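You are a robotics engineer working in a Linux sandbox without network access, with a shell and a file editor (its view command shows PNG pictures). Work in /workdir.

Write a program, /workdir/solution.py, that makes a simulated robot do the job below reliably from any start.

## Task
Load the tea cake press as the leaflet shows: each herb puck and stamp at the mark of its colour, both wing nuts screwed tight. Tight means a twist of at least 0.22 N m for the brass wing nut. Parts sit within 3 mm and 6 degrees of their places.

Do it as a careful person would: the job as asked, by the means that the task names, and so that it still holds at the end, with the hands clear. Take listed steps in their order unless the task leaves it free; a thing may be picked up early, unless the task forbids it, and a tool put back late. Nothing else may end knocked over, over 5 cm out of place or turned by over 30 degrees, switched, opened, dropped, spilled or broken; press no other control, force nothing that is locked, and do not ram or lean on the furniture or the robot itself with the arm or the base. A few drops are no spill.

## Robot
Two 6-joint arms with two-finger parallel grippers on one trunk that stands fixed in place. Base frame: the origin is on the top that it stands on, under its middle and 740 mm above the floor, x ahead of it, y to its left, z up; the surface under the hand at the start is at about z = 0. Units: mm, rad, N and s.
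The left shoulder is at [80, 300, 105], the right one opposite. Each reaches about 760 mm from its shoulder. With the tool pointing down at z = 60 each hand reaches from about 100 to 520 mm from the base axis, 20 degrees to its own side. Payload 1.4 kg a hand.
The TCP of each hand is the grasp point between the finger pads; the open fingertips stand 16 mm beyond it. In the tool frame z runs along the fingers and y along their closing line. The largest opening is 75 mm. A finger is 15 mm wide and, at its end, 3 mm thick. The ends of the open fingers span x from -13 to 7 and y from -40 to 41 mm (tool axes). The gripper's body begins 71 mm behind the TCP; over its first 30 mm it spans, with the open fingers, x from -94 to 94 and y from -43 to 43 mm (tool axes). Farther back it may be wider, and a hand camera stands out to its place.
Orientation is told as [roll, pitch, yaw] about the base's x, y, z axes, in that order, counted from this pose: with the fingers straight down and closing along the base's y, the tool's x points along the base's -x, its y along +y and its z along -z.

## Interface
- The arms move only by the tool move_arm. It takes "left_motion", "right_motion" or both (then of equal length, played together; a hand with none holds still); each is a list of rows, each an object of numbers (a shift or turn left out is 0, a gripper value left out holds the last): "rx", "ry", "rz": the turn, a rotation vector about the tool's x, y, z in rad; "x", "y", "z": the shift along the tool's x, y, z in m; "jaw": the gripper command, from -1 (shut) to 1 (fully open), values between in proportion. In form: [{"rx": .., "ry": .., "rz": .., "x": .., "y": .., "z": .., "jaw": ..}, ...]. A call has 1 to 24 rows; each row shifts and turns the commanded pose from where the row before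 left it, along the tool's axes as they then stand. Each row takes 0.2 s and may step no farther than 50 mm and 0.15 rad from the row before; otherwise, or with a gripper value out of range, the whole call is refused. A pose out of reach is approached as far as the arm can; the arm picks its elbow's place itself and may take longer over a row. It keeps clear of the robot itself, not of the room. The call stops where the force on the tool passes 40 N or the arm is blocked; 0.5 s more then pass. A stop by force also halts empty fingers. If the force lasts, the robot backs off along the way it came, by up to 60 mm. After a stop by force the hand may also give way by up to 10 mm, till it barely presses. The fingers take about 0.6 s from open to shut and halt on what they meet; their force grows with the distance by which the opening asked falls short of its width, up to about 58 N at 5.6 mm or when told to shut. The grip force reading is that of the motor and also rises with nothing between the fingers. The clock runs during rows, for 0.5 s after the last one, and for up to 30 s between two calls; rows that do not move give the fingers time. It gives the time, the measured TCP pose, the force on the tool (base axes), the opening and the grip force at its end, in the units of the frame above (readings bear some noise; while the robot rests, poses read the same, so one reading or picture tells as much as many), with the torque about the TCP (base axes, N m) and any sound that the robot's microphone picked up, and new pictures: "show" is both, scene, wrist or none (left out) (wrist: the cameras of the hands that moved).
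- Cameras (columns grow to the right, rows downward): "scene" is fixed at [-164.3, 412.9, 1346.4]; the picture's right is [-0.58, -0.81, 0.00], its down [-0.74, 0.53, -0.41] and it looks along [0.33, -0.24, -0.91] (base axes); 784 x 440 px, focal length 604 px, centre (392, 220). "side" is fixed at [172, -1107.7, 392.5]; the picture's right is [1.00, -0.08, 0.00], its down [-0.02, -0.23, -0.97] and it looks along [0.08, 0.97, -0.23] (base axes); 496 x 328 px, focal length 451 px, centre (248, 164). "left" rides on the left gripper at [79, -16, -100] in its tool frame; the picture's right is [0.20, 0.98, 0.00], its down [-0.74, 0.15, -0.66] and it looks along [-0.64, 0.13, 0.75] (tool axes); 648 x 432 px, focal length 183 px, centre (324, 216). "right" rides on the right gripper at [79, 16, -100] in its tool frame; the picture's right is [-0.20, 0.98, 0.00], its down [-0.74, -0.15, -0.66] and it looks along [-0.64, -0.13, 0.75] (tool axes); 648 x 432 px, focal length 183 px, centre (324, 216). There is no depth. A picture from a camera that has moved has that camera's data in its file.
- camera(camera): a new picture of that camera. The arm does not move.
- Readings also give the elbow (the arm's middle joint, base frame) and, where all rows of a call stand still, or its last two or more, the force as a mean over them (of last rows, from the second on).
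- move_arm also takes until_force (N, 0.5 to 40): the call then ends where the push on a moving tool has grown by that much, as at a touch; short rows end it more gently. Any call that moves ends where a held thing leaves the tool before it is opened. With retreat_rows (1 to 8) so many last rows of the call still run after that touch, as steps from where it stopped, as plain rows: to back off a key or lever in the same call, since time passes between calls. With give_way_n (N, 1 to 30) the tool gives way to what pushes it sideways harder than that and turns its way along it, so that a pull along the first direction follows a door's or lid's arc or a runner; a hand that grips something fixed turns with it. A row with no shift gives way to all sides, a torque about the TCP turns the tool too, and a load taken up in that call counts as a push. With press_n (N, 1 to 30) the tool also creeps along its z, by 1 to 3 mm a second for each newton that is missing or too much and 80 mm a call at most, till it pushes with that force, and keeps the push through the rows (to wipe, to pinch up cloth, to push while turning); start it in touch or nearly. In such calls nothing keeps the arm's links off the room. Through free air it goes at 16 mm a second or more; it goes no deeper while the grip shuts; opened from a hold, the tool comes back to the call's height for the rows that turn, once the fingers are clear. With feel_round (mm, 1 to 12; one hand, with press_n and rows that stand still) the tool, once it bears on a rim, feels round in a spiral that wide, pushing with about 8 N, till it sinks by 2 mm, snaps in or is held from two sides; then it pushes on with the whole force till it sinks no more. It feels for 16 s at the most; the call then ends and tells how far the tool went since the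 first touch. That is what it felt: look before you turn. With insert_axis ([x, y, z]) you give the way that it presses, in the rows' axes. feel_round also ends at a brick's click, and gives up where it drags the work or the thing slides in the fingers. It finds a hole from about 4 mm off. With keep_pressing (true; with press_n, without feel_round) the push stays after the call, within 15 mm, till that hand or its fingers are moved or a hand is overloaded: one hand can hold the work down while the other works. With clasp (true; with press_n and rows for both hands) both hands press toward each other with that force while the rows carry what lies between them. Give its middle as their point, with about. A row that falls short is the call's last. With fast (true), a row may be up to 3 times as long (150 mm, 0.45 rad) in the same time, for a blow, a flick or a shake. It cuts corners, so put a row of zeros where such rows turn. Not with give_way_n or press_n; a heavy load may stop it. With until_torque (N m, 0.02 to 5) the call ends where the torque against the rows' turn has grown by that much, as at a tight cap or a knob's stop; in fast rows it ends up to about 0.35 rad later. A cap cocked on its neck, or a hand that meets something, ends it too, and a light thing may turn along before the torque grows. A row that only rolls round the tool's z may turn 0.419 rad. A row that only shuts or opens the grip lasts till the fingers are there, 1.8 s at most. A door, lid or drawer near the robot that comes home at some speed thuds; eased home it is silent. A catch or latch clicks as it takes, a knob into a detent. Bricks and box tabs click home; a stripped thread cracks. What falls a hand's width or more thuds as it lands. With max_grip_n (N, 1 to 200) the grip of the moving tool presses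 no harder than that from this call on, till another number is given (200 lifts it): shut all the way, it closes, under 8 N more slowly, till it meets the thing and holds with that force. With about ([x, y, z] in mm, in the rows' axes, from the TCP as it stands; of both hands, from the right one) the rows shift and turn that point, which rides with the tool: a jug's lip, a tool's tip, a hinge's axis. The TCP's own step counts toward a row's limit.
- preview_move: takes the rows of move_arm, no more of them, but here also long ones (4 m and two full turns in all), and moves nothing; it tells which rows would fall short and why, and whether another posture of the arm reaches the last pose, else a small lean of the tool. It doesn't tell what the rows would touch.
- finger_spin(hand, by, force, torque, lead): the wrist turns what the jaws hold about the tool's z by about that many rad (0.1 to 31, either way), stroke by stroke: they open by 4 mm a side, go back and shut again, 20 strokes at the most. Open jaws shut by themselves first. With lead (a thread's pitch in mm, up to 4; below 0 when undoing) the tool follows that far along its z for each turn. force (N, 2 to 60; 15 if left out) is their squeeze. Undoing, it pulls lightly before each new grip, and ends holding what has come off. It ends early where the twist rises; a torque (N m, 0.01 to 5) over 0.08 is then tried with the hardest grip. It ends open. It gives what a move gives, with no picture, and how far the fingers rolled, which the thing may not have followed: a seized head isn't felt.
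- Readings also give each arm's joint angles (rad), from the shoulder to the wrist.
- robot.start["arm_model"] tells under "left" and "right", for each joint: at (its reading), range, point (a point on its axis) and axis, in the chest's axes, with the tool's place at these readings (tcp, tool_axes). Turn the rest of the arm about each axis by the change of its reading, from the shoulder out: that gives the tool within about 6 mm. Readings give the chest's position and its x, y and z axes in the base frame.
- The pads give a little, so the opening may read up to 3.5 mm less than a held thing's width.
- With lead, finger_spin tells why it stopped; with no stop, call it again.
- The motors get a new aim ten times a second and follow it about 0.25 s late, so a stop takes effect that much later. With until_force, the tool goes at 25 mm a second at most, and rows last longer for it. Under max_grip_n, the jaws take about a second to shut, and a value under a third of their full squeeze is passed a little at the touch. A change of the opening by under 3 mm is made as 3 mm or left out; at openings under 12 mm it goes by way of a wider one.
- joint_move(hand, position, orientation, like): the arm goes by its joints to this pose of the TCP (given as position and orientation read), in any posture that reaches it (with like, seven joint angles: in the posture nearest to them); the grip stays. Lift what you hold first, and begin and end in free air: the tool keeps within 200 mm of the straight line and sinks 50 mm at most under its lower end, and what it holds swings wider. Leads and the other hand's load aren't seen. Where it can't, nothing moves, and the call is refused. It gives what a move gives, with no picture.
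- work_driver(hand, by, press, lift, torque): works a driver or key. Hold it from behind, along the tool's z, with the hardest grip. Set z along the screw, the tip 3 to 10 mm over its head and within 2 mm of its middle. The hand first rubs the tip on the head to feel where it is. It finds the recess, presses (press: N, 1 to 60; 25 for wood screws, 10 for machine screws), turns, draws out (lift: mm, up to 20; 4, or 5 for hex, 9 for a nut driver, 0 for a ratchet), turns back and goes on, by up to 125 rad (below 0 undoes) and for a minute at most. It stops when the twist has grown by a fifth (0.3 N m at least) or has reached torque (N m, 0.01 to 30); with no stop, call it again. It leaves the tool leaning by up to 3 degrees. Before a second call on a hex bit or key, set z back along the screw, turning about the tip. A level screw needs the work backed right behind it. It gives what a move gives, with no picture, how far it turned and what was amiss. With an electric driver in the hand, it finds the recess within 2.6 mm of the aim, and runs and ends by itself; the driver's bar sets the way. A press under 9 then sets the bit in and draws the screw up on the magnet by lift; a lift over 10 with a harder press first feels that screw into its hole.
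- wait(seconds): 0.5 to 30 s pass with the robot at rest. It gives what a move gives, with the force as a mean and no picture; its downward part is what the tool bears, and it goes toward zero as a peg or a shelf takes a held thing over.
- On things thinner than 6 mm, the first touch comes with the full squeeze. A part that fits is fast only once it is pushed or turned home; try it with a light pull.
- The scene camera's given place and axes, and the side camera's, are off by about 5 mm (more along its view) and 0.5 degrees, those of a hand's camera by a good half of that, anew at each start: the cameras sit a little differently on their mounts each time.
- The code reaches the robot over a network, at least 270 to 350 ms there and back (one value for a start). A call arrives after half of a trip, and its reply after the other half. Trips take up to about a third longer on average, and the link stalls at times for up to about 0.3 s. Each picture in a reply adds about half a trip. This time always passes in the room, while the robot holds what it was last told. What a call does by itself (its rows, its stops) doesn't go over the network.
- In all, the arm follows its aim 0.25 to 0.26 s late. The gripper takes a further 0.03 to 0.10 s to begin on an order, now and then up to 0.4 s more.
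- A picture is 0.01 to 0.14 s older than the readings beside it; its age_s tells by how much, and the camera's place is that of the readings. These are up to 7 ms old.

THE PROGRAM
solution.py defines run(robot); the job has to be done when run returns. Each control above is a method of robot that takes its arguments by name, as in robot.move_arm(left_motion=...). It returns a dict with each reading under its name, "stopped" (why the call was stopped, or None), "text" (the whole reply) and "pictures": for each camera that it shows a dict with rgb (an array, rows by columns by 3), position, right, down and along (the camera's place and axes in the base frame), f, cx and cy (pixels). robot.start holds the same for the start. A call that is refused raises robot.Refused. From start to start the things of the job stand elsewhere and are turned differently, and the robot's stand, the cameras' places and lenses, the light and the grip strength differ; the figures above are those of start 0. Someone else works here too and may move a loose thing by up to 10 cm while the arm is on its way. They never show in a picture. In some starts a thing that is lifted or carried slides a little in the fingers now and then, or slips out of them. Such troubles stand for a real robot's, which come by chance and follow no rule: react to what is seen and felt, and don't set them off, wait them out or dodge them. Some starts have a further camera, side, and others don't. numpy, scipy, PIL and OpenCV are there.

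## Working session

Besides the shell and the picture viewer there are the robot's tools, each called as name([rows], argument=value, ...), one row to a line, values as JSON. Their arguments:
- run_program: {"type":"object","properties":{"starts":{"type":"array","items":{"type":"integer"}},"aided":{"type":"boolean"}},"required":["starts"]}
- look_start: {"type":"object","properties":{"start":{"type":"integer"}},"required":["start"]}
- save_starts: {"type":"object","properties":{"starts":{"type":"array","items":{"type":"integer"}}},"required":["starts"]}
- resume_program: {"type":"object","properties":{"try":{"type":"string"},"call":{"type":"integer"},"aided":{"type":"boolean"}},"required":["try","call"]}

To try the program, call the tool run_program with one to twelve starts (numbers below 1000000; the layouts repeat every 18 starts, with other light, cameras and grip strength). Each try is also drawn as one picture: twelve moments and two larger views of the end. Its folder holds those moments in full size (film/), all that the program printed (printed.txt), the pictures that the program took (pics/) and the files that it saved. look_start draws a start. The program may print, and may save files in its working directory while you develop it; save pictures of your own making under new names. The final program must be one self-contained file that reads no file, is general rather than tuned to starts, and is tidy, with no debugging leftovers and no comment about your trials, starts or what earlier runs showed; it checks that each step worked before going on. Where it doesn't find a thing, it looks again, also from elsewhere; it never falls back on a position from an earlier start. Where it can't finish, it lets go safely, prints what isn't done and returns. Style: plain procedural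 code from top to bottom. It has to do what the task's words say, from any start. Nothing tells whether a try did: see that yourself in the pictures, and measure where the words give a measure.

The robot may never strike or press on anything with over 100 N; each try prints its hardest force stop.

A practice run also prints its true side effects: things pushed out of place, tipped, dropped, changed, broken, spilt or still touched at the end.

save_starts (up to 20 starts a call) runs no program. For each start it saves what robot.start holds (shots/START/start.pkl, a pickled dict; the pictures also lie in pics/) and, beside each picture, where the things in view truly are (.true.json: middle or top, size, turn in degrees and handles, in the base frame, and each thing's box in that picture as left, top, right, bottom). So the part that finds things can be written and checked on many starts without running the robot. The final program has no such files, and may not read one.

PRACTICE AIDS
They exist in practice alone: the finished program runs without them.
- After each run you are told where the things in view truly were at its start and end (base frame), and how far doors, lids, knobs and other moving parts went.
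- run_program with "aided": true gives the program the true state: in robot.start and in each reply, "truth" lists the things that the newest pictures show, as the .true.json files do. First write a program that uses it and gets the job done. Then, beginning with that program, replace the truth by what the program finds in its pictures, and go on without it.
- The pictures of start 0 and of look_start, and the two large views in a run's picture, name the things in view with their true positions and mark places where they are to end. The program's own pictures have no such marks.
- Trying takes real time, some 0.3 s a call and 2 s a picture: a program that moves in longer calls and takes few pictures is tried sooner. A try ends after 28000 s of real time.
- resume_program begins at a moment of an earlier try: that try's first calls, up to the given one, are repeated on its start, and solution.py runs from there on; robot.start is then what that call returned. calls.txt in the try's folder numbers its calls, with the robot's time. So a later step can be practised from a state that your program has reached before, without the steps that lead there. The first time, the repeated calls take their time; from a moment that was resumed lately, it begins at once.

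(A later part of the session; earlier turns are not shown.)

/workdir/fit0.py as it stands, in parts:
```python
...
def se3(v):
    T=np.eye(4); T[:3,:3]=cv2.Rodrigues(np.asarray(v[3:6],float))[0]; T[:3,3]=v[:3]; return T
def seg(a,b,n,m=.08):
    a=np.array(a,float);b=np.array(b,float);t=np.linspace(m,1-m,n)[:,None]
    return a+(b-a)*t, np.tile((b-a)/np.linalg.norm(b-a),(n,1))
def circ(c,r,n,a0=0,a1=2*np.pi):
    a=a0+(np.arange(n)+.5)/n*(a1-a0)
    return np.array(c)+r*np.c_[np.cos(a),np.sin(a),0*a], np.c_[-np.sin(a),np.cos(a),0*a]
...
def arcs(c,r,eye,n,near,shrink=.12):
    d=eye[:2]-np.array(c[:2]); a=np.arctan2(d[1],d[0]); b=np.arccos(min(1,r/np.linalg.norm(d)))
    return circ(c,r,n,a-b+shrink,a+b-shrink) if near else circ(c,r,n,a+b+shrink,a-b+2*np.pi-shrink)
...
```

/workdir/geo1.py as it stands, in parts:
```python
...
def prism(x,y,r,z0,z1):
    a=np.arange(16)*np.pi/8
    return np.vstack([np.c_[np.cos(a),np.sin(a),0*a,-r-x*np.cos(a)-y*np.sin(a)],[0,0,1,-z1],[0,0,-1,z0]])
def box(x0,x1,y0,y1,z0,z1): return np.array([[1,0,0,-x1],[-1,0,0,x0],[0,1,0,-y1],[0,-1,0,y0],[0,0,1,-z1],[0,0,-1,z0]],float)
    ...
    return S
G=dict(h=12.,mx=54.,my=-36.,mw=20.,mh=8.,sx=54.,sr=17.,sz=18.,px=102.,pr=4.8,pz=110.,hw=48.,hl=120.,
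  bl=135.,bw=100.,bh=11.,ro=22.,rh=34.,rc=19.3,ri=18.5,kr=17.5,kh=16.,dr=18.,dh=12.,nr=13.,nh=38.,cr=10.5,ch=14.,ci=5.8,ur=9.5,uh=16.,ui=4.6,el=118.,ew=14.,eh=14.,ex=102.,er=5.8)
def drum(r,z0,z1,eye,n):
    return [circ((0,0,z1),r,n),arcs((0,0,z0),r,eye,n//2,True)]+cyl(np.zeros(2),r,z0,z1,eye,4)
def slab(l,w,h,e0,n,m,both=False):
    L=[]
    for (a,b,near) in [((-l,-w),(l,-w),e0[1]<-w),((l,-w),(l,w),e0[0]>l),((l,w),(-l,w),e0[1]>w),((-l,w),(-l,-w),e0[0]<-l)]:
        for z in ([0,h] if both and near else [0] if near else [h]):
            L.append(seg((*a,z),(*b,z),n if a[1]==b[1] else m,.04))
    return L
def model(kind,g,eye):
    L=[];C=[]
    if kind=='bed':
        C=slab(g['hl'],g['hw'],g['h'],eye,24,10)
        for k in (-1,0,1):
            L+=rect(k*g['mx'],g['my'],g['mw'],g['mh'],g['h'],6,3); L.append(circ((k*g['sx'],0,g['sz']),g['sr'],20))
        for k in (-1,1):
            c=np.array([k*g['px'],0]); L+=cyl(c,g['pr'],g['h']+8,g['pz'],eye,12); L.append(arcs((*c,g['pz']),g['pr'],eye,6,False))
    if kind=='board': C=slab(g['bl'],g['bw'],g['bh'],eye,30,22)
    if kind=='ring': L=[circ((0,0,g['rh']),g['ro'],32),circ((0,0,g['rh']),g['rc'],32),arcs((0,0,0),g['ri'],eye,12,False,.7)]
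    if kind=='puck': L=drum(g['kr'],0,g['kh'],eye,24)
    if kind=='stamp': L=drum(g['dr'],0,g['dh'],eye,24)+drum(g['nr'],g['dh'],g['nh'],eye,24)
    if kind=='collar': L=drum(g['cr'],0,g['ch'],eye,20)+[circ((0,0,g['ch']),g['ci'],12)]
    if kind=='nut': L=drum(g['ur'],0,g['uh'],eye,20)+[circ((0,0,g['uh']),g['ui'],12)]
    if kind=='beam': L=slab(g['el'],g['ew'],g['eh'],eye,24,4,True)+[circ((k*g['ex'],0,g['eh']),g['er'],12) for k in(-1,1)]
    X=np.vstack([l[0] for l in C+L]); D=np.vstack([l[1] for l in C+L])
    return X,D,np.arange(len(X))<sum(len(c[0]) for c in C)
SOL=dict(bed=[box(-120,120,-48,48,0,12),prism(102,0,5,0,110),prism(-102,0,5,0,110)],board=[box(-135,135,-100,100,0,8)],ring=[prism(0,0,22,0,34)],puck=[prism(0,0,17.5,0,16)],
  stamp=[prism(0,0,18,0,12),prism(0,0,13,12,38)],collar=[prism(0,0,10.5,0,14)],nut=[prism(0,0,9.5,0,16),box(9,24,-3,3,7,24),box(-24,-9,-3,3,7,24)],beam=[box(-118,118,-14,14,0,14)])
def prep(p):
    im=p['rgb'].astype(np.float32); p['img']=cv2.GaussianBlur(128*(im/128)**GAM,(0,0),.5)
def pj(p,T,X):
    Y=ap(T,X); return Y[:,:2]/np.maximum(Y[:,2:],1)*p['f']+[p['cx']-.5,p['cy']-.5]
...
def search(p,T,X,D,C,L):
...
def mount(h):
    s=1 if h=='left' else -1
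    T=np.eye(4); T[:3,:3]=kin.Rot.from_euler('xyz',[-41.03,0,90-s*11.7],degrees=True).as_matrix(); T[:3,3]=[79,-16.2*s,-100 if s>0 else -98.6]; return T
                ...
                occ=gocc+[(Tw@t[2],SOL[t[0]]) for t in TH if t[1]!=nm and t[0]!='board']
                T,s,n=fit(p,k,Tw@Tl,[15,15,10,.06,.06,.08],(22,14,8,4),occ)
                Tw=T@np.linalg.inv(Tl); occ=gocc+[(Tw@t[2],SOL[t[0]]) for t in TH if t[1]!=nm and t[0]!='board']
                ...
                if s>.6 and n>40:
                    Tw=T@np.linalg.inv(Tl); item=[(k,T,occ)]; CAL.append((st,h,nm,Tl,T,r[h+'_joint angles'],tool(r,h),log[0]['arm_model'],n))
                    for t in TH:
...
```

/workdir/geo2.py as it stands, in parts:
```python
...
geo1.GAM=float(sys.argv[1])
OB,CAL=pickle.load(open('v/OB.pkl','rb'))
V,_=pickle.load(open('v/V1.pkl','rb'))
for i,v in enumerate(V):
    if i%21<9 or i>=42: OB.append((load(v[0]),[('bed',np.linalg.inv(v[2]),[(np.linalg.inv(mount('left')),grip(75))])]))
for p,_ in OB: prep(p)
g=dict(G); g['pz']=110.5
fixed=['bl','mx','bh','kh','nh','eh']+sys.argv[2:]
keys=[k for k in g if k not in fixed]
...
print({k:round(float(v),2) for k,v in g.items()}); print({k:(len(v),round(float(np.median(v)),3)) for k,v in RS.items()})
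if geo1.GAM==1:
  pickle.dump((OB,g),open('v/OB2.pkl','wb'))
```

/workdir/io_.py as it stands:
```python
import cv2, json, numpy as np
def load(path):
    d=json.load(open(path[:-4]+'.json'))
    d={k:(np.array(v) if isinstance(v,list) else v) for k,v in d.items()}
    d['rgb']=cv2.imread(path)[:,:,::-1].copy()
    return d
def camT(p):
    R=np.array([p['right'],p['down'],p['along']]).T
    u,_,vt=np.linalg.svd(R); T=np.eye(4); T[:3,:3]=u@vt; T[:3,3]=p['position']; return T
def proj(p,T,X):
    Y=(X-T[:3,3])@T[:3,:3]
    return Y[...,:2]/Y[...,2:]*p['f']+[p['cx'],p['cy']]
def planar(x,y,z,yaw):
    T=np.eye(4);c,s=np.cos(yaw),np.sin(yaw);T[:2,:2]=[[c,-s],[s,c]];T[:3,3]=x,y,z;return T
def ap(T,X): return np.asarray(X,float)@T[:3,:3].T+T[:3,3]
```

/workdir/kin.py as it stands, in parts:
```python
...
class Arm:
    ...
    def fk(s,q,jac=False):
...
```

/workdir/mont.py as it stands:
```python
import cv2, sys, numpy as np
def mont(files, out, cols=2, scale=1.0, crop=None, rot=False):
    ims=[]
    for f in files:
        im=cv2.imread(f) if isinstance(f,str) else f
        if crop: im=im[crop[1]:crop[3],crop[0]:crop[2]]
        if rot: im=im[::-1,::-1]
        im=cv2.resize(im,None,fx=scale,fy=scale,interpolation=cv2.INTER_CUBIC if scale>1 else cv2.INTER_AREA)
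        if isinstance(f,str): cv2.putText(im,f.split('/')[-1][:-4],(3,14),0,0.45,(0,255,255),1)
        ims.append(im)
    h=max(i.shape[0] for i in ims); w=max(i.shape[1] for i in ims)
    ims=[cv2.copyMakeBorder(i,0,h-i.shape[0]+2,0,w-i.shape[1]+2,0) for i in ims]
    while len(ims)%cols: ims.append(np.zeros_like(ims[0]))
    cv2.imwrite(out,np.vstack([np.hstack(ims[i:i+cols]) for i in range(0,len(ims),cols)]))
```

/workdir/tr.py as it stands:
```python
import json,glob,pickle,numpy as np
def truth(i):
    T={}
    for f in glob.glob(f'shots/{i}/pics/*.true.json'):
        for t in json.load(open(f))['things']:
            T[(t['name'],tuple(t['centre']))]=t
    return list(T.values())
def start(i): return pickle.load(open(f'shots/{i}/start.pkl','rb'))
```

View /workdir/v/a.png

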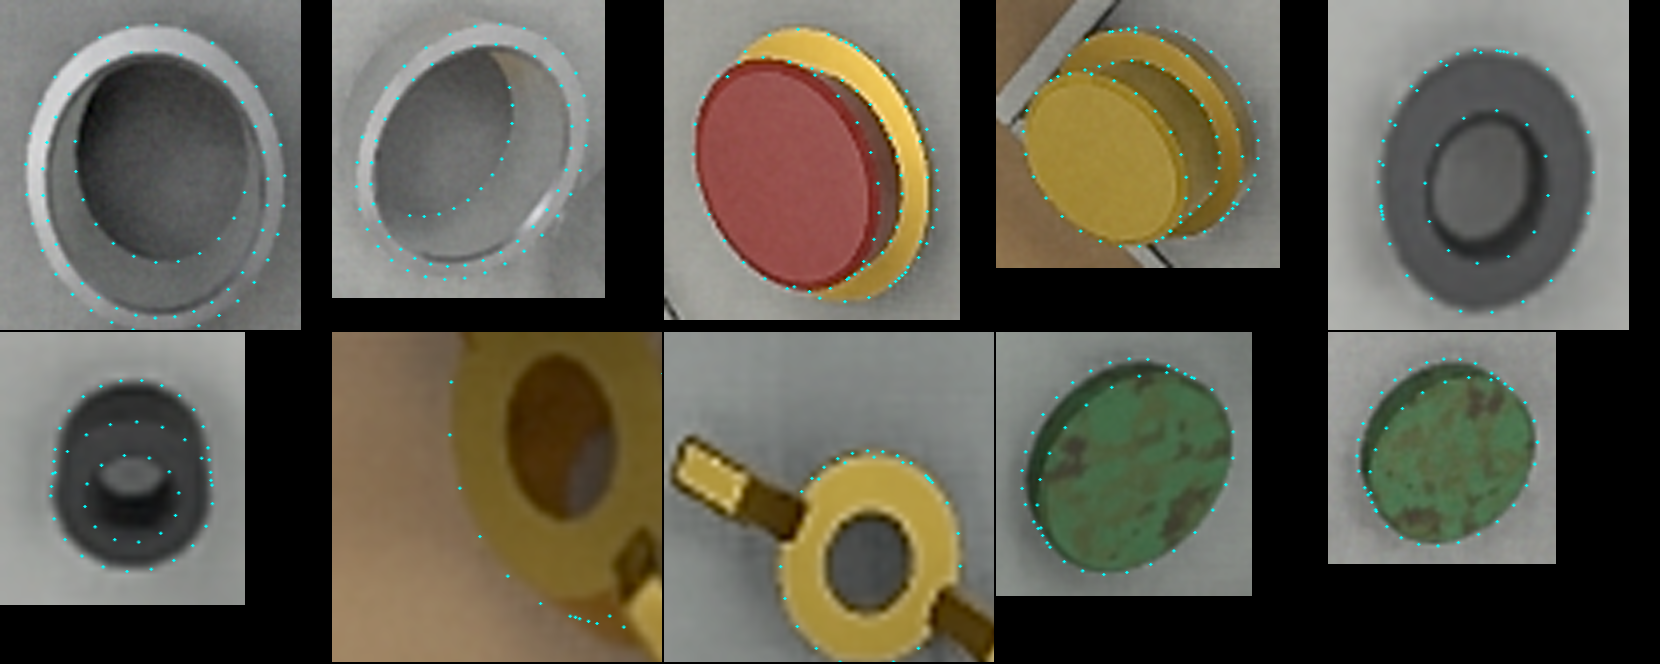

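View /workdir/v/b.png

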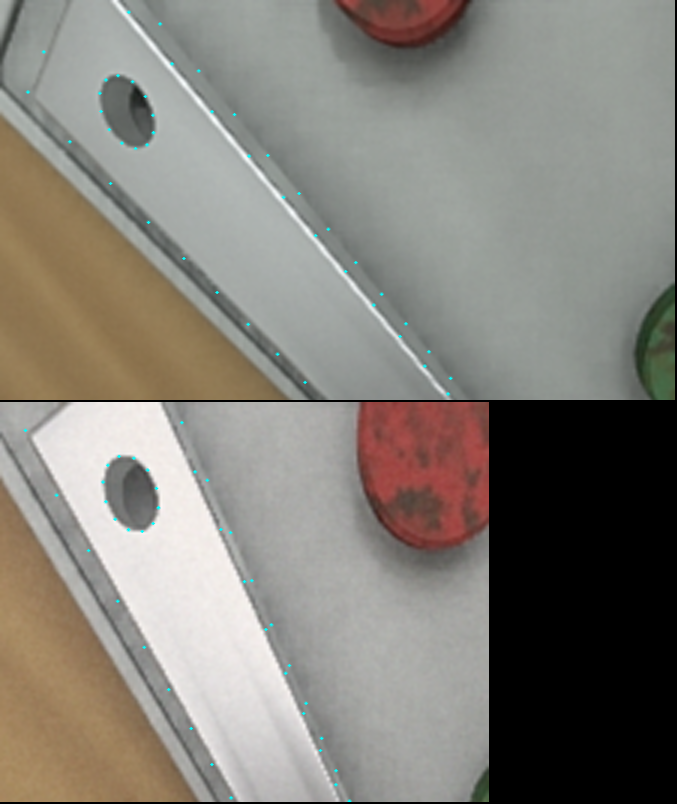

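```bash
cd /workdir; python3 - <<'EOF'
s=open('geo1.py').read()
s=s.replace("G=dict(h=12.,","G=dict(ke=.5,de=.2,ne=.2,ce=.2,ue=.2,ee=.3,he=.3,h=20.,").replace("sz=18.","sz=26.").replace("pz=110.","pz=118.5").replace("ro=22.,rh=34.,rc=19.3,ri=18.5","ro=22.9,rh=34.,rc=20.,ri=18.8").replace("dh=12.,nr=13.","dh=15.,nr=13.5").replace("cr=10.5,ch=14.,ci=5.8,ur=9.5,uh=16.,ui=4.6","cr=11.,ch=14.,ci=6.5,ur=10.5,uh=14.,ui=5.2")
s=s.replace("""def drum(r,z0,z1,eye,n):
    return [circ((0,0,z1),r,n),arcs((0,0,z0),r,eye,n//2,True)]""","""def drum(r,z0,z1,eye,n,e,full=True):
    return [circ((0,0,z1-e),r-e,n) if full else arcs((0,0,z1-e),r-e,eye,n//2,False),arcs((0,0,z0+e*(z0==0)),r-e*(z0==0),eye,n//2,True)]""")
s=s.replace("g['kh'],eye,24)","g['kh'],eye,24,g['ke'],False)").replace("g['dh'],eye,24)","g['dh'],eye,24,g['de'])").replace("g['nh'],eye,24)","g['nh'],eye,24,g['ne'],False)").replace("g['ch'],eye,20)","g['ch'],eye,20,g['ce'],False)").replace("g['uh'],eye,20)","g['uh'],eye,20,g['ue'])")
s=s.replace("box(-120,120,-48,48,0,12),prism(102,0,5,0,110),prism(-102,0,5,0,110)","box(-120,120,-48,48,0,20),prism(102,0,5,0,119),prism(-102,0,5,0,119)").replace("prism(0,0,18,0,12),prism(0,0,13,12,38)","prism(0,0,18,0,15),prism(0,0,13.5,12,38)").replace("prism(0,0,9.5,0,16)","prism(0,0,10.5,0,14)")
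s=s.replace("slab(g['hl'],g['hw'],g['h'],eye,24,10)","slab(g['hl'],g['hw'],g['h']-g['he'],eye,24,10)")
s=s.replace("(22,14,8,4),occ)","(22,14,8,5,4,3),occ)")
open('geo1.py','w').write(s)
s=open('geo2.py').read()
s=s.replace("g['pz']=110.5","").replace("np.linalg.inv(v[2]),","np.linalg.inv(v[2])@planar(0,0,-8,0),").replace("'eh']","'eh','h','ch']").replace("geo1.GAM==1","1")
open('geo2.py','w').write(s)
EOF
python3 geo1.py 2.2; python3 geo2.py 2.2
cat > cal1.py <<'EOF'
from geo1 import *
import geo1,tr
from kin import Arm,J,Rot
OB,CAL=pickle.load(open('v/OB.pkl','rb'))
def err(A,B):
    D=np.linalg.inv(A)@B; return np.r_[D[:3,3],np.degrees(Rot.from_matrix(D[:3,:3]).as_rotvec())]
def grav(A,q):
    p,R,Jm=A.fk(q,True)
    return Jm[2]/300
for st in (7,11,14):
  for h in('left','right'):
    C=[c for c in CAL if c[0]==st and c[1]==h]; A=Arm({'arm_model':C[0][7]},h); names=sorted({c[2] for c in C})
    for sag in (0,1):
      def f(x):
        o=[]
        for c in C:
            q=np.array(c[5])[J]; p,R=A.fk(q+x[:6]*.02+sag*x[18:24]*.02*grav(A,q)); T=np.eye(4);T[:3,:3]=R;T[:3,3]=p
            k=names.index(c[2]); L=c[3]@se3([x[12+3*k]*.4,x[13+3*k]*.4,0,0,0,x[14+3*k]*.006])
            M=mount(h)@se3(x[6:12]*[2,2,2,.004,.004,.004])
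            o.append(err(T,L@np.linalg.inv(c[4])@np.linalg.inv(M))/[.7,.7,.7,.2,.2,.2])
        return np.r_[np.concatenate(o),x]
      r=least_squares(f,np.zeros(24),loss='soft_l1'); e=r.fun[:-24].reshape(-1,6)*[.7,.7,.7,.2,.2,.2]
      print(st,h,len(C),'off',np.round(np.degrees(r.x[:6]*.02),1),'sag',np.round(np.degrees(r.x[19:22]*.02),1),'mnt',np.round(r.x[6:9]*2,1),'rms',np.round(e.std(0),2))
EOF
python3 cal1.py
```

```text
{'ke': 0.4, 'de': -0.05, 'ne': 0.69, 'ce': 0.03, 'ue': -0.1, 'ee': 0.3, 'he': 0.57, 'h': 20.0, 'mx': 54.0, 'my': -35.96, 'mw': 20.07, 'mh': 8.07, 'sx': 53.99, 'sr': 16.88, 'sz': 25.56, 'px': 102.05, 'pr': 4.92, 'pz': 118.1, 'hw': 47.53, 'hl': 119.52, 'bl': 135.0, 'bw': 99.75, 'bh': 11.0, 'ro': 22.93, 'rh': 33.32, 'rc': 19.99, 'ri': 18.79, 'kr': 17.66, 'kh': 16.0, 'dr': 18.26, 'dh': 13.02, 'nr': 13.85, 'nh': 38.0, 'cr': 11.14, 'ch': 14.0, 'ci': 6.47, 'ur': 10.53, 'uh': 13.99, 'ui': 5.34, 'el': 118.39, 'ew': 13.64, 'eh': 14.0, 'ex': 103.39, 'er': 5.59}
{'bed': (6831, 0.101), 'board': (3387, 0.081), 'ring': (1658, 0.078), 'puck': (416, 0.129), 'beam': (926, 0.244), 'stamp': (898, 0.146), 'collar': (727, 0.066), 'nut': (785, 0.09)}
7 left 11 off [ 0.7  0.7 -0.6  2.6  0.6  5.2] sag [0. 0. 0.] mnt [ 1.8  4.9 -1.9] rms [2.5  1.78 3.87 0.44 1.39 0.28]
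7 left 11 off [ 0.7  1.1 -0.4  2.7  0.6  5.2] sag [ 0.3  0.4 -1. ] mnt [ 1.8  5.  -2. ] rms [2.44 1.8  3.84 0.45 1.39 0.28]
7 right 9 off [-1.   0.1 -0.9  2.1 -0.9 -1.2] sag [0. 0. 0.] mnt [ 0.1 -0.6 -5. ] rms [1.03 1.3  1.22 0.27 0.26 0.12]
7 right 9 off [-1.  -0.6 -0.6  2.2 -1.  -1.2] sag [-0.4  0.4 -0.5] mnt [ 0.2 -0.7 -4. ] rms [0.98 1.35 1.17 0.25 0.27 0.13]
11 left 9 off [ 0.6 -0.4  0.7 -0.6  1.  -0.9] sag [0. 0. 0.] mnt [2.3 0.9 0.3] rms [0.67 1.49 0.95 0.63 0.48 0.16]
11 left 9 off [ 0.6 -0.2  0.3 -0.6  0.9 -0.9] sag [ 0.3 -0.5  0.3] mnt [2.3 0.9 0.2] rms [0.67 1.49 0.88 0.62 0.5  0.16]
11 right 9 off [ 0.  -0.2 -0.   0.1  0.7  1.1] sag [0. 0. 0.] mnt [ 1.6 -0.7  0.7] rms [0.95 1.13 1.17 0.19 0.27 0.17]
11 right 9 off [-0.  -0.6  0.1  0.2  0.6  1. ] sag [-0.4  0.1  0. ] mnt [ 1.8 -0.5  1. ] rms [0.93 1.14 1.13 0.19 0.27 0.17]
14 left 9 off [-0.7 -0.7 -0.4 -1.7 -2.4  1.7] sag [0. 0. 0.] mnt [ 8.5 -2.6  3. ] rms [2.3  5.37 4.58 1.3  0.94 0.2 ]
14 left 9 off [-0.7 -1.1 -0.4 -1.7 -2.4  1.7] sag [-0.4 -0.2 -0.5] mnt [ 8.2 -2.5  2.9] rms [2.28 5.35 4.47 1.28 0.98 0.2 ]
14 right 9 off [-1.  -0.2 -1.1  4.   1.9  0.9] sag [0. 0. 0.] mnt [ 3.2  1.3 -0.8] rms [0.9  1.31 0.64 0.16 0.2  0.13]
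14 right 9 off [-1.1  0.2 -0.8  4.   1.9  0.9] sag [0.3 0.8 0.3] mnt [ 3.2  0.9 -1. ] rms [0.89 1.37 0.68 0.17 0.2  0.13]
```

```bash
cd /workdir; cat > geo4.py <<'EOF'
from geo1 import *
from mont import mont
import tr
OB,g=pickle.load(open('v/OB2.pkl','rb'))
TT=[np.array(t['centre'][:2]) for s in (0,7,11,14) for t in tr.truth(s)]
R=[]
for p,item in OB:
    if len(item)<3: continue
    W=camT(p)
    best=None
    for s in (0,7,11,14):
        T=tr.truth(s); idx=[];e=0
        for k,Tp,_ in item[1:]:
            c=[(np.linalg.norm((W@Tp)[:2,3]-t['centre'][:2]),t['centre'][:2]) for t in T if t['name'].split()[-1]==k]
            idx.append(min(c)[1]); e+=min(c)[0]
        if best is None or e<best[0]: best=(e,idx)
    for i in range(1,len(item)):
        for j in range(1,i):
            d=np.linalg.norm((np.linalg.inv(item[i][1])@item[j][1])[:2,3]); t=np.linalg.norm(np.subtract(best[1][i-1],best[1][j-1]))
            if abs(d-t)<5: R.append((t,d,item[i][0] in('ring','puck','beam')))
R=np.array(R)
for s in (0,1):
    r=R[R[:,2]==s]; print(len(r),(r[:,0]*r[:,1]).sum()/(r[:,0]**2).sum(),np.std(r[:,1]-r[:,0]))
im=cv2.imread('runs/003_start4/pics/030_right.png')[::-1,::-1]
a=cv2.resize(im[250:350,290:410],None,fx=6,fy=6,interpolation=cv2.INTER_CUBIC)
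im=cv2.imread('runs/002_start0/pics/053_right.png')[::-1,::-1]
b=cv2.resize(im[270:370,250:370],None,fx=6,fy=6,interpolation=cv2.INTER_CUBIC)
mont([a,b],'v/a.png',2)
EOF
python3 geo4.py
```

```text
53 1.01505231667033 0.6119598973751509
61 1.0135746015444766 0.877151125639907
```

View /workdir/v/a.png

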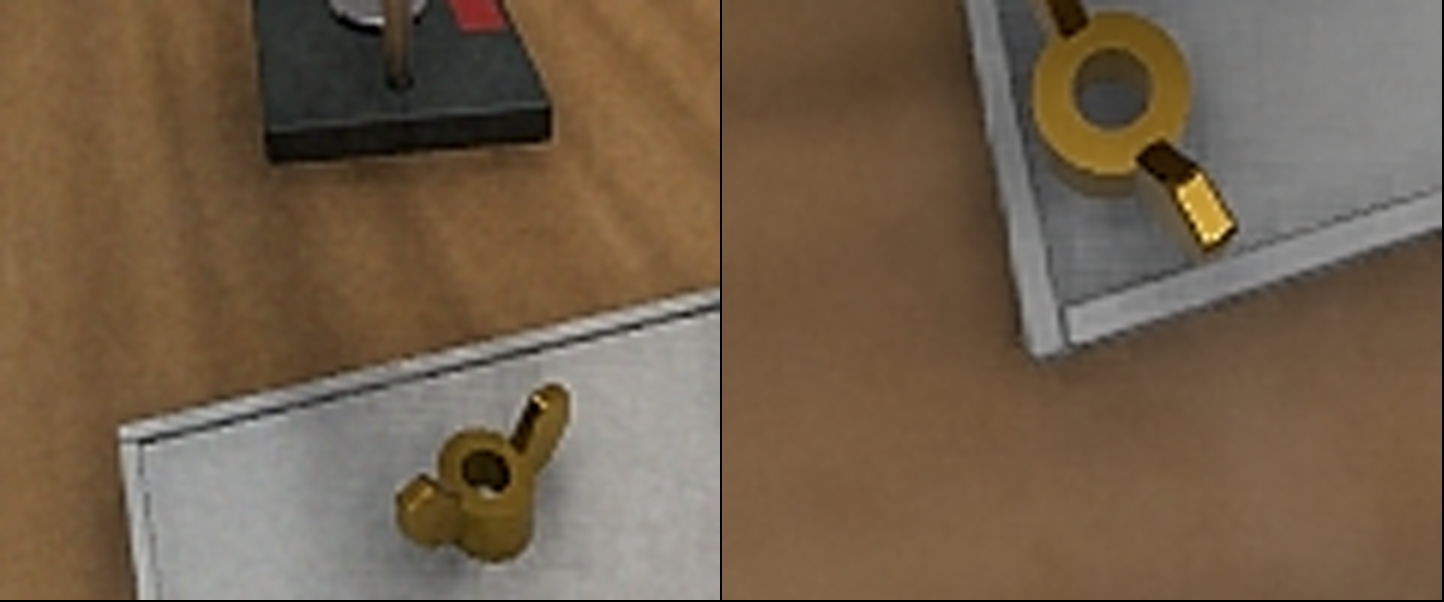

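```bash
cd /workdir; python3 - <<'EOF'
s=open('geo1.py').read()
s=s.replace("G=dict(","G=dict(bn=8.,hn=0.,").replace("def slab(l,w,h,e0,n,m,both=False)","def slab(l,w,h,e0,n,m,both=False,zn=0)").replace("else [0] if near","else [zn] if near")
s=s.replace("eye,24,10)","eye,24,10,False,g['hn'])").replace("eye,30,22)","eye,30,22,False,g['bn'])").replace("ro=22.9,rh=34.,rc=20.,ri=18.8","ro=22.6,rh=33.5,rc=19.7,ri=18.5").replace("dh=15.","dh=13.")
open('geo1.py','w').write(s)
EOF
python3 geo1.py 2.2; python3 geo2.py 2.2; python3 geo4.py; sed -i "s/fixed=\['bl',/fixed=[/" geo2.py;  python3 geo2.py 2.2 ex dr cr;  python3 geo4.py
```

```text
{'bn': -1.69, 'hn': 5.32, 'ke': 0.39, 'de': -0.05, 'ne': 0.69, 'ce': 0.03, 'ue': -0.1, 'ee': 0.3, 'he': 1.25, 'h': 20.0, 'mx': 54.0, 'my': -35.98, 'mw': 20.07, 'mh': 8.07, 'sx': 53.97, 'sr': 16.88, 'sz': 25.64, 'px': 101.98, 'pr': 4.92, 'pz': 118.2, 'hw': 47.95, 'hl': 119.83, 'bl': 135.0, 'bw': 99.73, 'bh': 11.0, 'ro': 22.93, 'rh': 33.31, 'rc': 19.99, 'ri': 18.79, 'kr': 17.65, 'kh': 16.0, 'dr': 18.25, 'dh': 13.02, 'nr': 13.85, 'nh': 38.0, 'cr': 11.14, 'ch': 14.0, 'ci': 6.47, 'ur': 10.53, 'uh': 13.99, 'ui': 5.34, 'el': 118.38, 'ew': 13.64, 'eh': 14.0, 'ex': 103.36, 'er': 5.58}
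{'bed': (6847, 0.085), 'board': (3406, 0.078), 'ring': (1671, 0.08), 'puck': (447, 0.121), 'beam': (924, 0.244), 'stamp': (898, 0.145), 'collar': (729, 0.068), 'nut': (785, 0.091)}
53 1.0149493252925372 0.6067017746672921
58 1.013261327815823 0.8642060709650967
{'bn': 2.72, 'hn': 5.32, 'ke': 0.41, 'de': -0.08, 'ne': 0.81, 'ce': 0.04, 'ue': -0.08, 'ee': 0.3, 'he': 1.25, 'h': 20.0, 'mx': 54.0, 'my': -35.98, 'mw': 20.07, 'mh': 8.07, 'sx': 53.97, 'sr': 16.88, 'sz': 25.64, 'px': 101.98, 'pr': 4.92, 'pz': 118.2, 'hw': 47.95, 'hl': 119.83, 'bl': 133.44, 'bw': 98.56, 'bh': 11.0, 'ro': 22.67, 'rh': 32.97, 'rc': 19.76, 'ri': 18.57, 'kr': 17.44, 'kh': 16.0, 'dr': 18.0, 'dh': 12.88, 'nr': 13.69, 'nh': 38.0, 'cr': 11.0, 'ch': 14.0, 'ci': 6.39, 'ur': 10.43, 'uh': 13.88, 'ui': 5.27, 'el': 116.83, 'ew': 13.46, 'eh': 14.0, 'ex': 102.0, 'er': 5.51}
{'bed': (6847, 0.085), 'board': (2927, 0.07), 'ring': (1673, 0.078), 'puck': (447, 0.128), 'beam': (925, 0.247), 'stamp': (896, 0.149), 'collar': (730, 0.064), 'nut': (791, 0.09)}
53 1.0031064610657536 0.48268284724824584
58 1.000905751845387 0.7889703388391137
```

```bash
cd /workdir; sed -i "s/'mx','bh',/'mx',/" geo2.py;  python3 geo2.py 2.2 ex dr cr;  python3 geo4.py
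cat > fing.py <<'EOF'
# fingertip silhouettes over all starts
from geo1 import *
import geo1,tr
geo1.GAM=2.2
ims={}
for h in('left','right'):
    A=np.array([tr.start(i)['pictures'][h]['rgb'] for i in range(18)]).astype(float)
    tips=[]
    for a in A:
        g=a.max(2); m=(g<np.median(g[230:260,245:250] if h=='left' else g[230:260,400:405])*1.3+10).astype(np.uint8)
        n,l=cv2.connectedComponents(m[165:300]); 
    ims[h]=A
from mont import mont
mont([cv2.resize((255*(ims['left'][i,168:228,250:400,::-1]/255)**.7).astype(np.uint8),None,fx=5,fy=5,interpolation=cv2.INTER_CUBIC) for i in (0,3)]+[cv2.resize((255*(ims['right'][i,168:228,250:400,::-1]/255)**.7).astype(np.uint8),None,fx=5,fy=5,interpolation=cv2.INTER_CUBIC) for i in (0,3)],'v/a.png',2)
EOF
python3 fing.py
```

```text
{'bn': 5.22, 'hn': 5.32, 'ke': 0.41, 'de': -0.08, 'ne': 0.81, 'ce': 0.04, 'ue': -0.08, 'ee': 0.3, 'he': 1.25, 'h': 20.0, 'mx': 54.0, 'my': -35.98, 'mw': 20.07, 'mh': 8.07, 'sx': 53.97, 'sr': 16.88, 'sz': 25.64, 'px': 101.98, 'pr': 4.92, 'pz': 118.2, 'hw': 47.95, 'hl': 119.83, 'bl': 133.17, 'bw': 98.37, 'bh': 11.37, 'ro': 22.67, 'rh': 32.98, 'rc': 19.76, 'ri': 18.58, 'kr': 17.44, 'kh': 16.0, 'dr': 18.0, 'dh': 12.87, 'nr': 13.69, 'nh': 38.0, 'cr': 11.0, 'ch': 14.0, 'ci': 6.39, 'ur': 10.43, 'uh': 13.88, 'ui': 5.27, 'el': 116.85, 'ew': 13.46, 'eh': 14.0, 'ex': 102.0, 'er': 5.51}
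{'bed': (6847, 0.085), 'board': (2929, 0.07), 'ring': (1673, 0.076), 'puck': (447, 0.132), 'beam': (924, 0.247), 'stamp': (896, 0.152), 'collar': (730, 0.063), 'nut': (790, 0.085)}
53 1.003161794768427 0.48228922280540265
58 1.0009713104802496 0.7876364883753196
```

View /workdir/v/a.png

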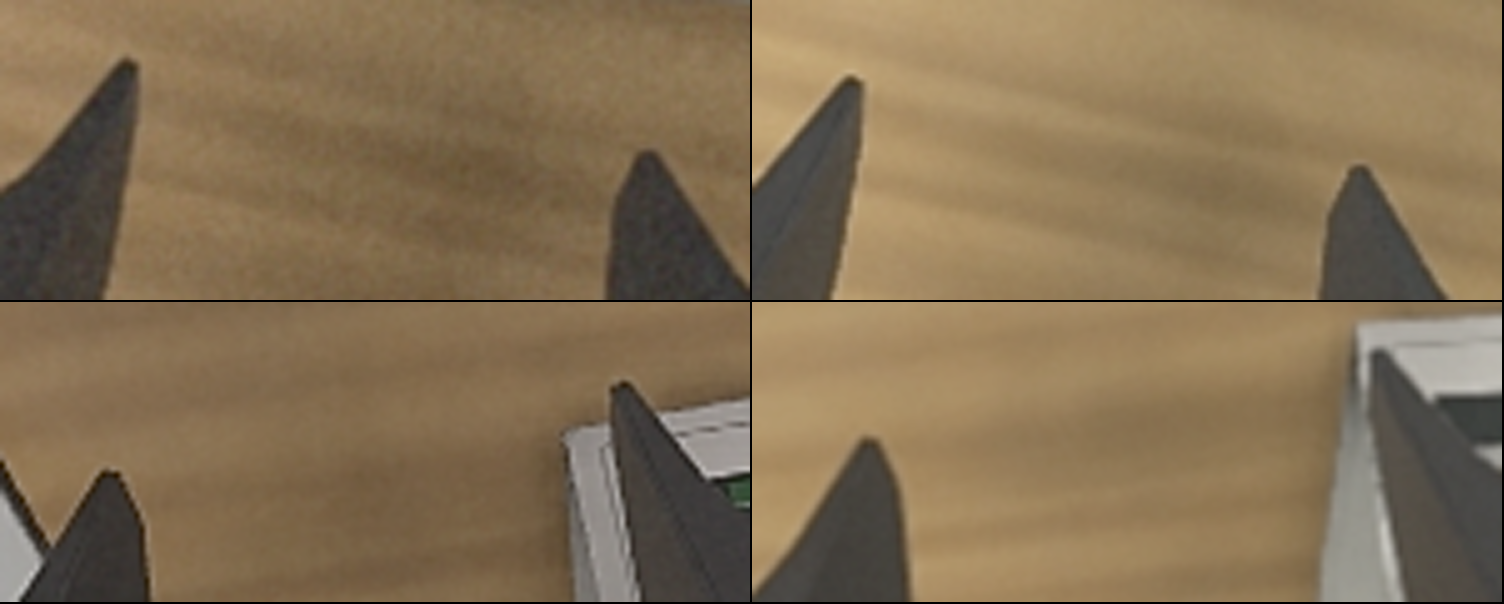

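```bash
cd /workdir; cat > fing.py <<'EOF'
from geo1 import *
import geo1,tr
geo1.GAM=2.2
F=dict(xa=7.,za=16.,yb=2.5,xc=-5.,zc=15.,xd=-17.,ye=7.,xe=7.,xb=7.)
def fm(f,gap):
    L=[]
    for s in(-1,1):
        v=lambda x,y,z:(x,s*(gap/2+y),z)
        A,B,C,D,E=v(f['xa'],0,f['za']),v(f['xa'],f['yb'],f['za']),v(f['xc'],0,f['za']),v(f['xd'],0,-4),v(7,f['ye'],-2)
        e=[(E,B,7,.15),(B,A,3,.35),(A,C,5,.15),(C,D,7,.15)]
        for a,b,n,m in e: L.append(seg(a,b,n,m) if s<0 else seg(b,a,n,m))
    return np.vstack([l[0] for l in L]),np.vstack([l[1] for l in L])
P=[(h,tr.start(i)['pictures'][h],75) for h in('left','right') for i in range(18)]
keys=['xa','za','yb','xc','xd','ye']
sig=np.array([2,2,2,.003,.003,.003])
xs=[]
for h,p,gap in P:
    prep(p); p['img']=p['img']; M=np.linalg.inv(mount(h)); X,D=fm(F,gap)
    best=[]
    g=p['img'].sum(2); gy,gx=np.gradient(g)
    uv=pj(p,M,X); t=pj(p,M,X+.1*D)-uv; t/=np.linalg.norm(t,axis=1)[:,None]; n=np.c_[-t[:,1],t[:,0]]
    for a in np.arange(-6,6,.5):
        for b in np.arange(-6,6,.5):
            u=np.round(pj(p,M@se3([a*.8,b,a*.6,0,0,0]),X)).astype(int); s=np.abs(gx[u[:,1],u[:,0]]*n[:,0]+gy[u[:,1],u[:,0]]*n[:,1]); best.append((np.minimum(s,20).sum(),a,b))
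    _,a,b=max(best); xs.append(np.array([a*.8,b,a*.6,0,0,0])/sig)
x=np.r_[[F[k] for k in keys],np.concatenate(xs)]; nk=len(keys)
for L in (2.5,2,1.5,1.5):
    f=dict(F,**dict(zip(keys,x))); X,D=fm(f,75)
    M=[search(p,np.linalg.inv(mount(h))@se3(x[nk+6*i:][:6]*sig),X,D,np.zeros(len(X),bool),L) for i,(h,p,_) in enumerate(P)]
    MI={h:np.linalg.inv(mount(h)) for h in('left','right')}
    def res(x):
        X,_=fm(dict(F,**dict(zip(keys,x))),75)
        return np.concatenate([((pj(p,MI[h]@se3(x[nk+6*i:][:6]*sig),X)-m[0])*m[1]).sum(1)*m[2] for i,((h,p,_),m) in enumerate(zip(P,M))])
    for it in range(3):
        r=res(x); Jm=np.array([(res(x+1e-4*e)-r)/1e-4 for e in np.eye(len(x))]).T; w=1/(1+(r/.4)**2)/.3**2
        pr=np.r_[np.zeros(nk),np.ones(len(x)-nk)]
        x=x-np.linalg.solve(Jm.T@(w[:,None]*Jm)+np.diag(pr+1e-6),Jm.T@(w*r)+pr*x)
    print(dict(zip(keys,np.round(x,2).tolist())),np.median(np.abs(r)))
m=x[nk:].reshape(-1,6)*sig
print(np.round(m[:18,:3].mean(0),2),np.round(m[18:,:3].mean(0),2),np.round(m[:,:3].std(0),2))
print(np.round(np.median(r.reshape(36,-1)[:18],0),1)); print(np.round(np.median(r.reshape(36,-1)[18:],0),1))
EOF
python3 fing.py
python3 -c "
from io_ import *
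from tr import *
def hit(p,uv,z=0):
    T=camT(p); d=T[:3,:3]@np.array([(uv[0]-p['cx'])/p['f'],(uv[1]-p['cy'])/p['f'],1]); return np.round(T[:3,3]+d*(z-T[2,3])/d[2])[:2]
for i,a,b in [(0,(318,188),(455,110)),(2,(347,178),(467,85)),(3,(329,114),(541,180)),(4,(351,85),(559,153)),(6,(341,189),(483,111)),(7,(505,277),(345,420)),(9,(363,167),(522,119)),(10,(433,118),(522,267)),(11,(398,136),(614,145)),(15,(315,187),(494,100))]:
    p=start(i)['pictures']['scene']; print(i,hit(p,a),hit(p,b),max((t['centre'][0],t['centre'][1]) for t in truth(i) if t['name'].split()[-1] in('stamp','collar','nut')))
"
```

```text
{'xa': 6.51, 'za': 15.63, 'yb': 2.9, 'xc': -4.82, 'xd': -21.26, 'ye': 5.53} 0.09143753255955717
{'xa': 6.54, 'za': 15.69, 'yb': 2.86, 'xc': -4.76, 'xd': -21.67, 'ye': 5.62} 0.07183702195316494
{'xa': 6.54, 'za': 15.69, 'yb': 2.87, 'xc': -4.77, 'xd': -21.65, 'ye': 5.62} 0.06959966432493775
{'xa': 6.52, 'za': 15.75, 'yb': 2.88, 'xc': -4.78, 'xd': -21.7, 'ye': 5.61} 0.0706091956327333
[-0.26  0.18 -0.36] [0.14 0.38 0.36] [2.24 1.82 2.4 ]
[ 0.   0.   0.  -0.  -0.  -0.1 -0.1  0.   0.  -0.1 -0.1 -0.1 -0.  -0.
  0.   0.   0.   0.1  0.   0.1  0.  -0.1  0.1  0.1  0.  -0.   0.  -0.
 -0.  -0.1  0.   0.  -0.   0.   0.   0.  -0.  -0.1  0.1  0.1  0.   0.
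 -0.1 -0.1]
[-0.1 -0.   0.  -0.   0.   0.   0.   0.   0.  -0.1 -0.   0.   0.   0.
 -0.  -0.  -0.  -0.   0.  -0.   0.  -0.  -0.  -0.  -0.   0.   0.   0.
  0.  -0.   0.   0.   0.1  0.1  0.  -0.  -0.  -0.2 -0.   0.1  0.   0.
 -0.   0. ]
0 [502. 163.] [ 486. -259.] (381.0, -161.0)
2 [475.  95.] [ 444. -355.] (364.0, -67.0)
3 [514. 176.] [ 452. -236.] (404.0, -239.0)
4 [462. 216.] [ 474. -202.] (374.0, -58.0)
6 [430. 128.] [ 433. -298.] (305.0, -209.0)
7 [483. 229.] [ 549. -184.] (376.0, -184.0)
9 [507. 111.] [ 441. -320.] (359.0, -113.0)
10 [461. 287.] [ 531. -131.] (373.0, -119.0)
11 [407.  76.] [ 395. -342.] (306.0, -44.0)
15 [460. 174.] [ 486. -239.] (362.0, -216.0)
```

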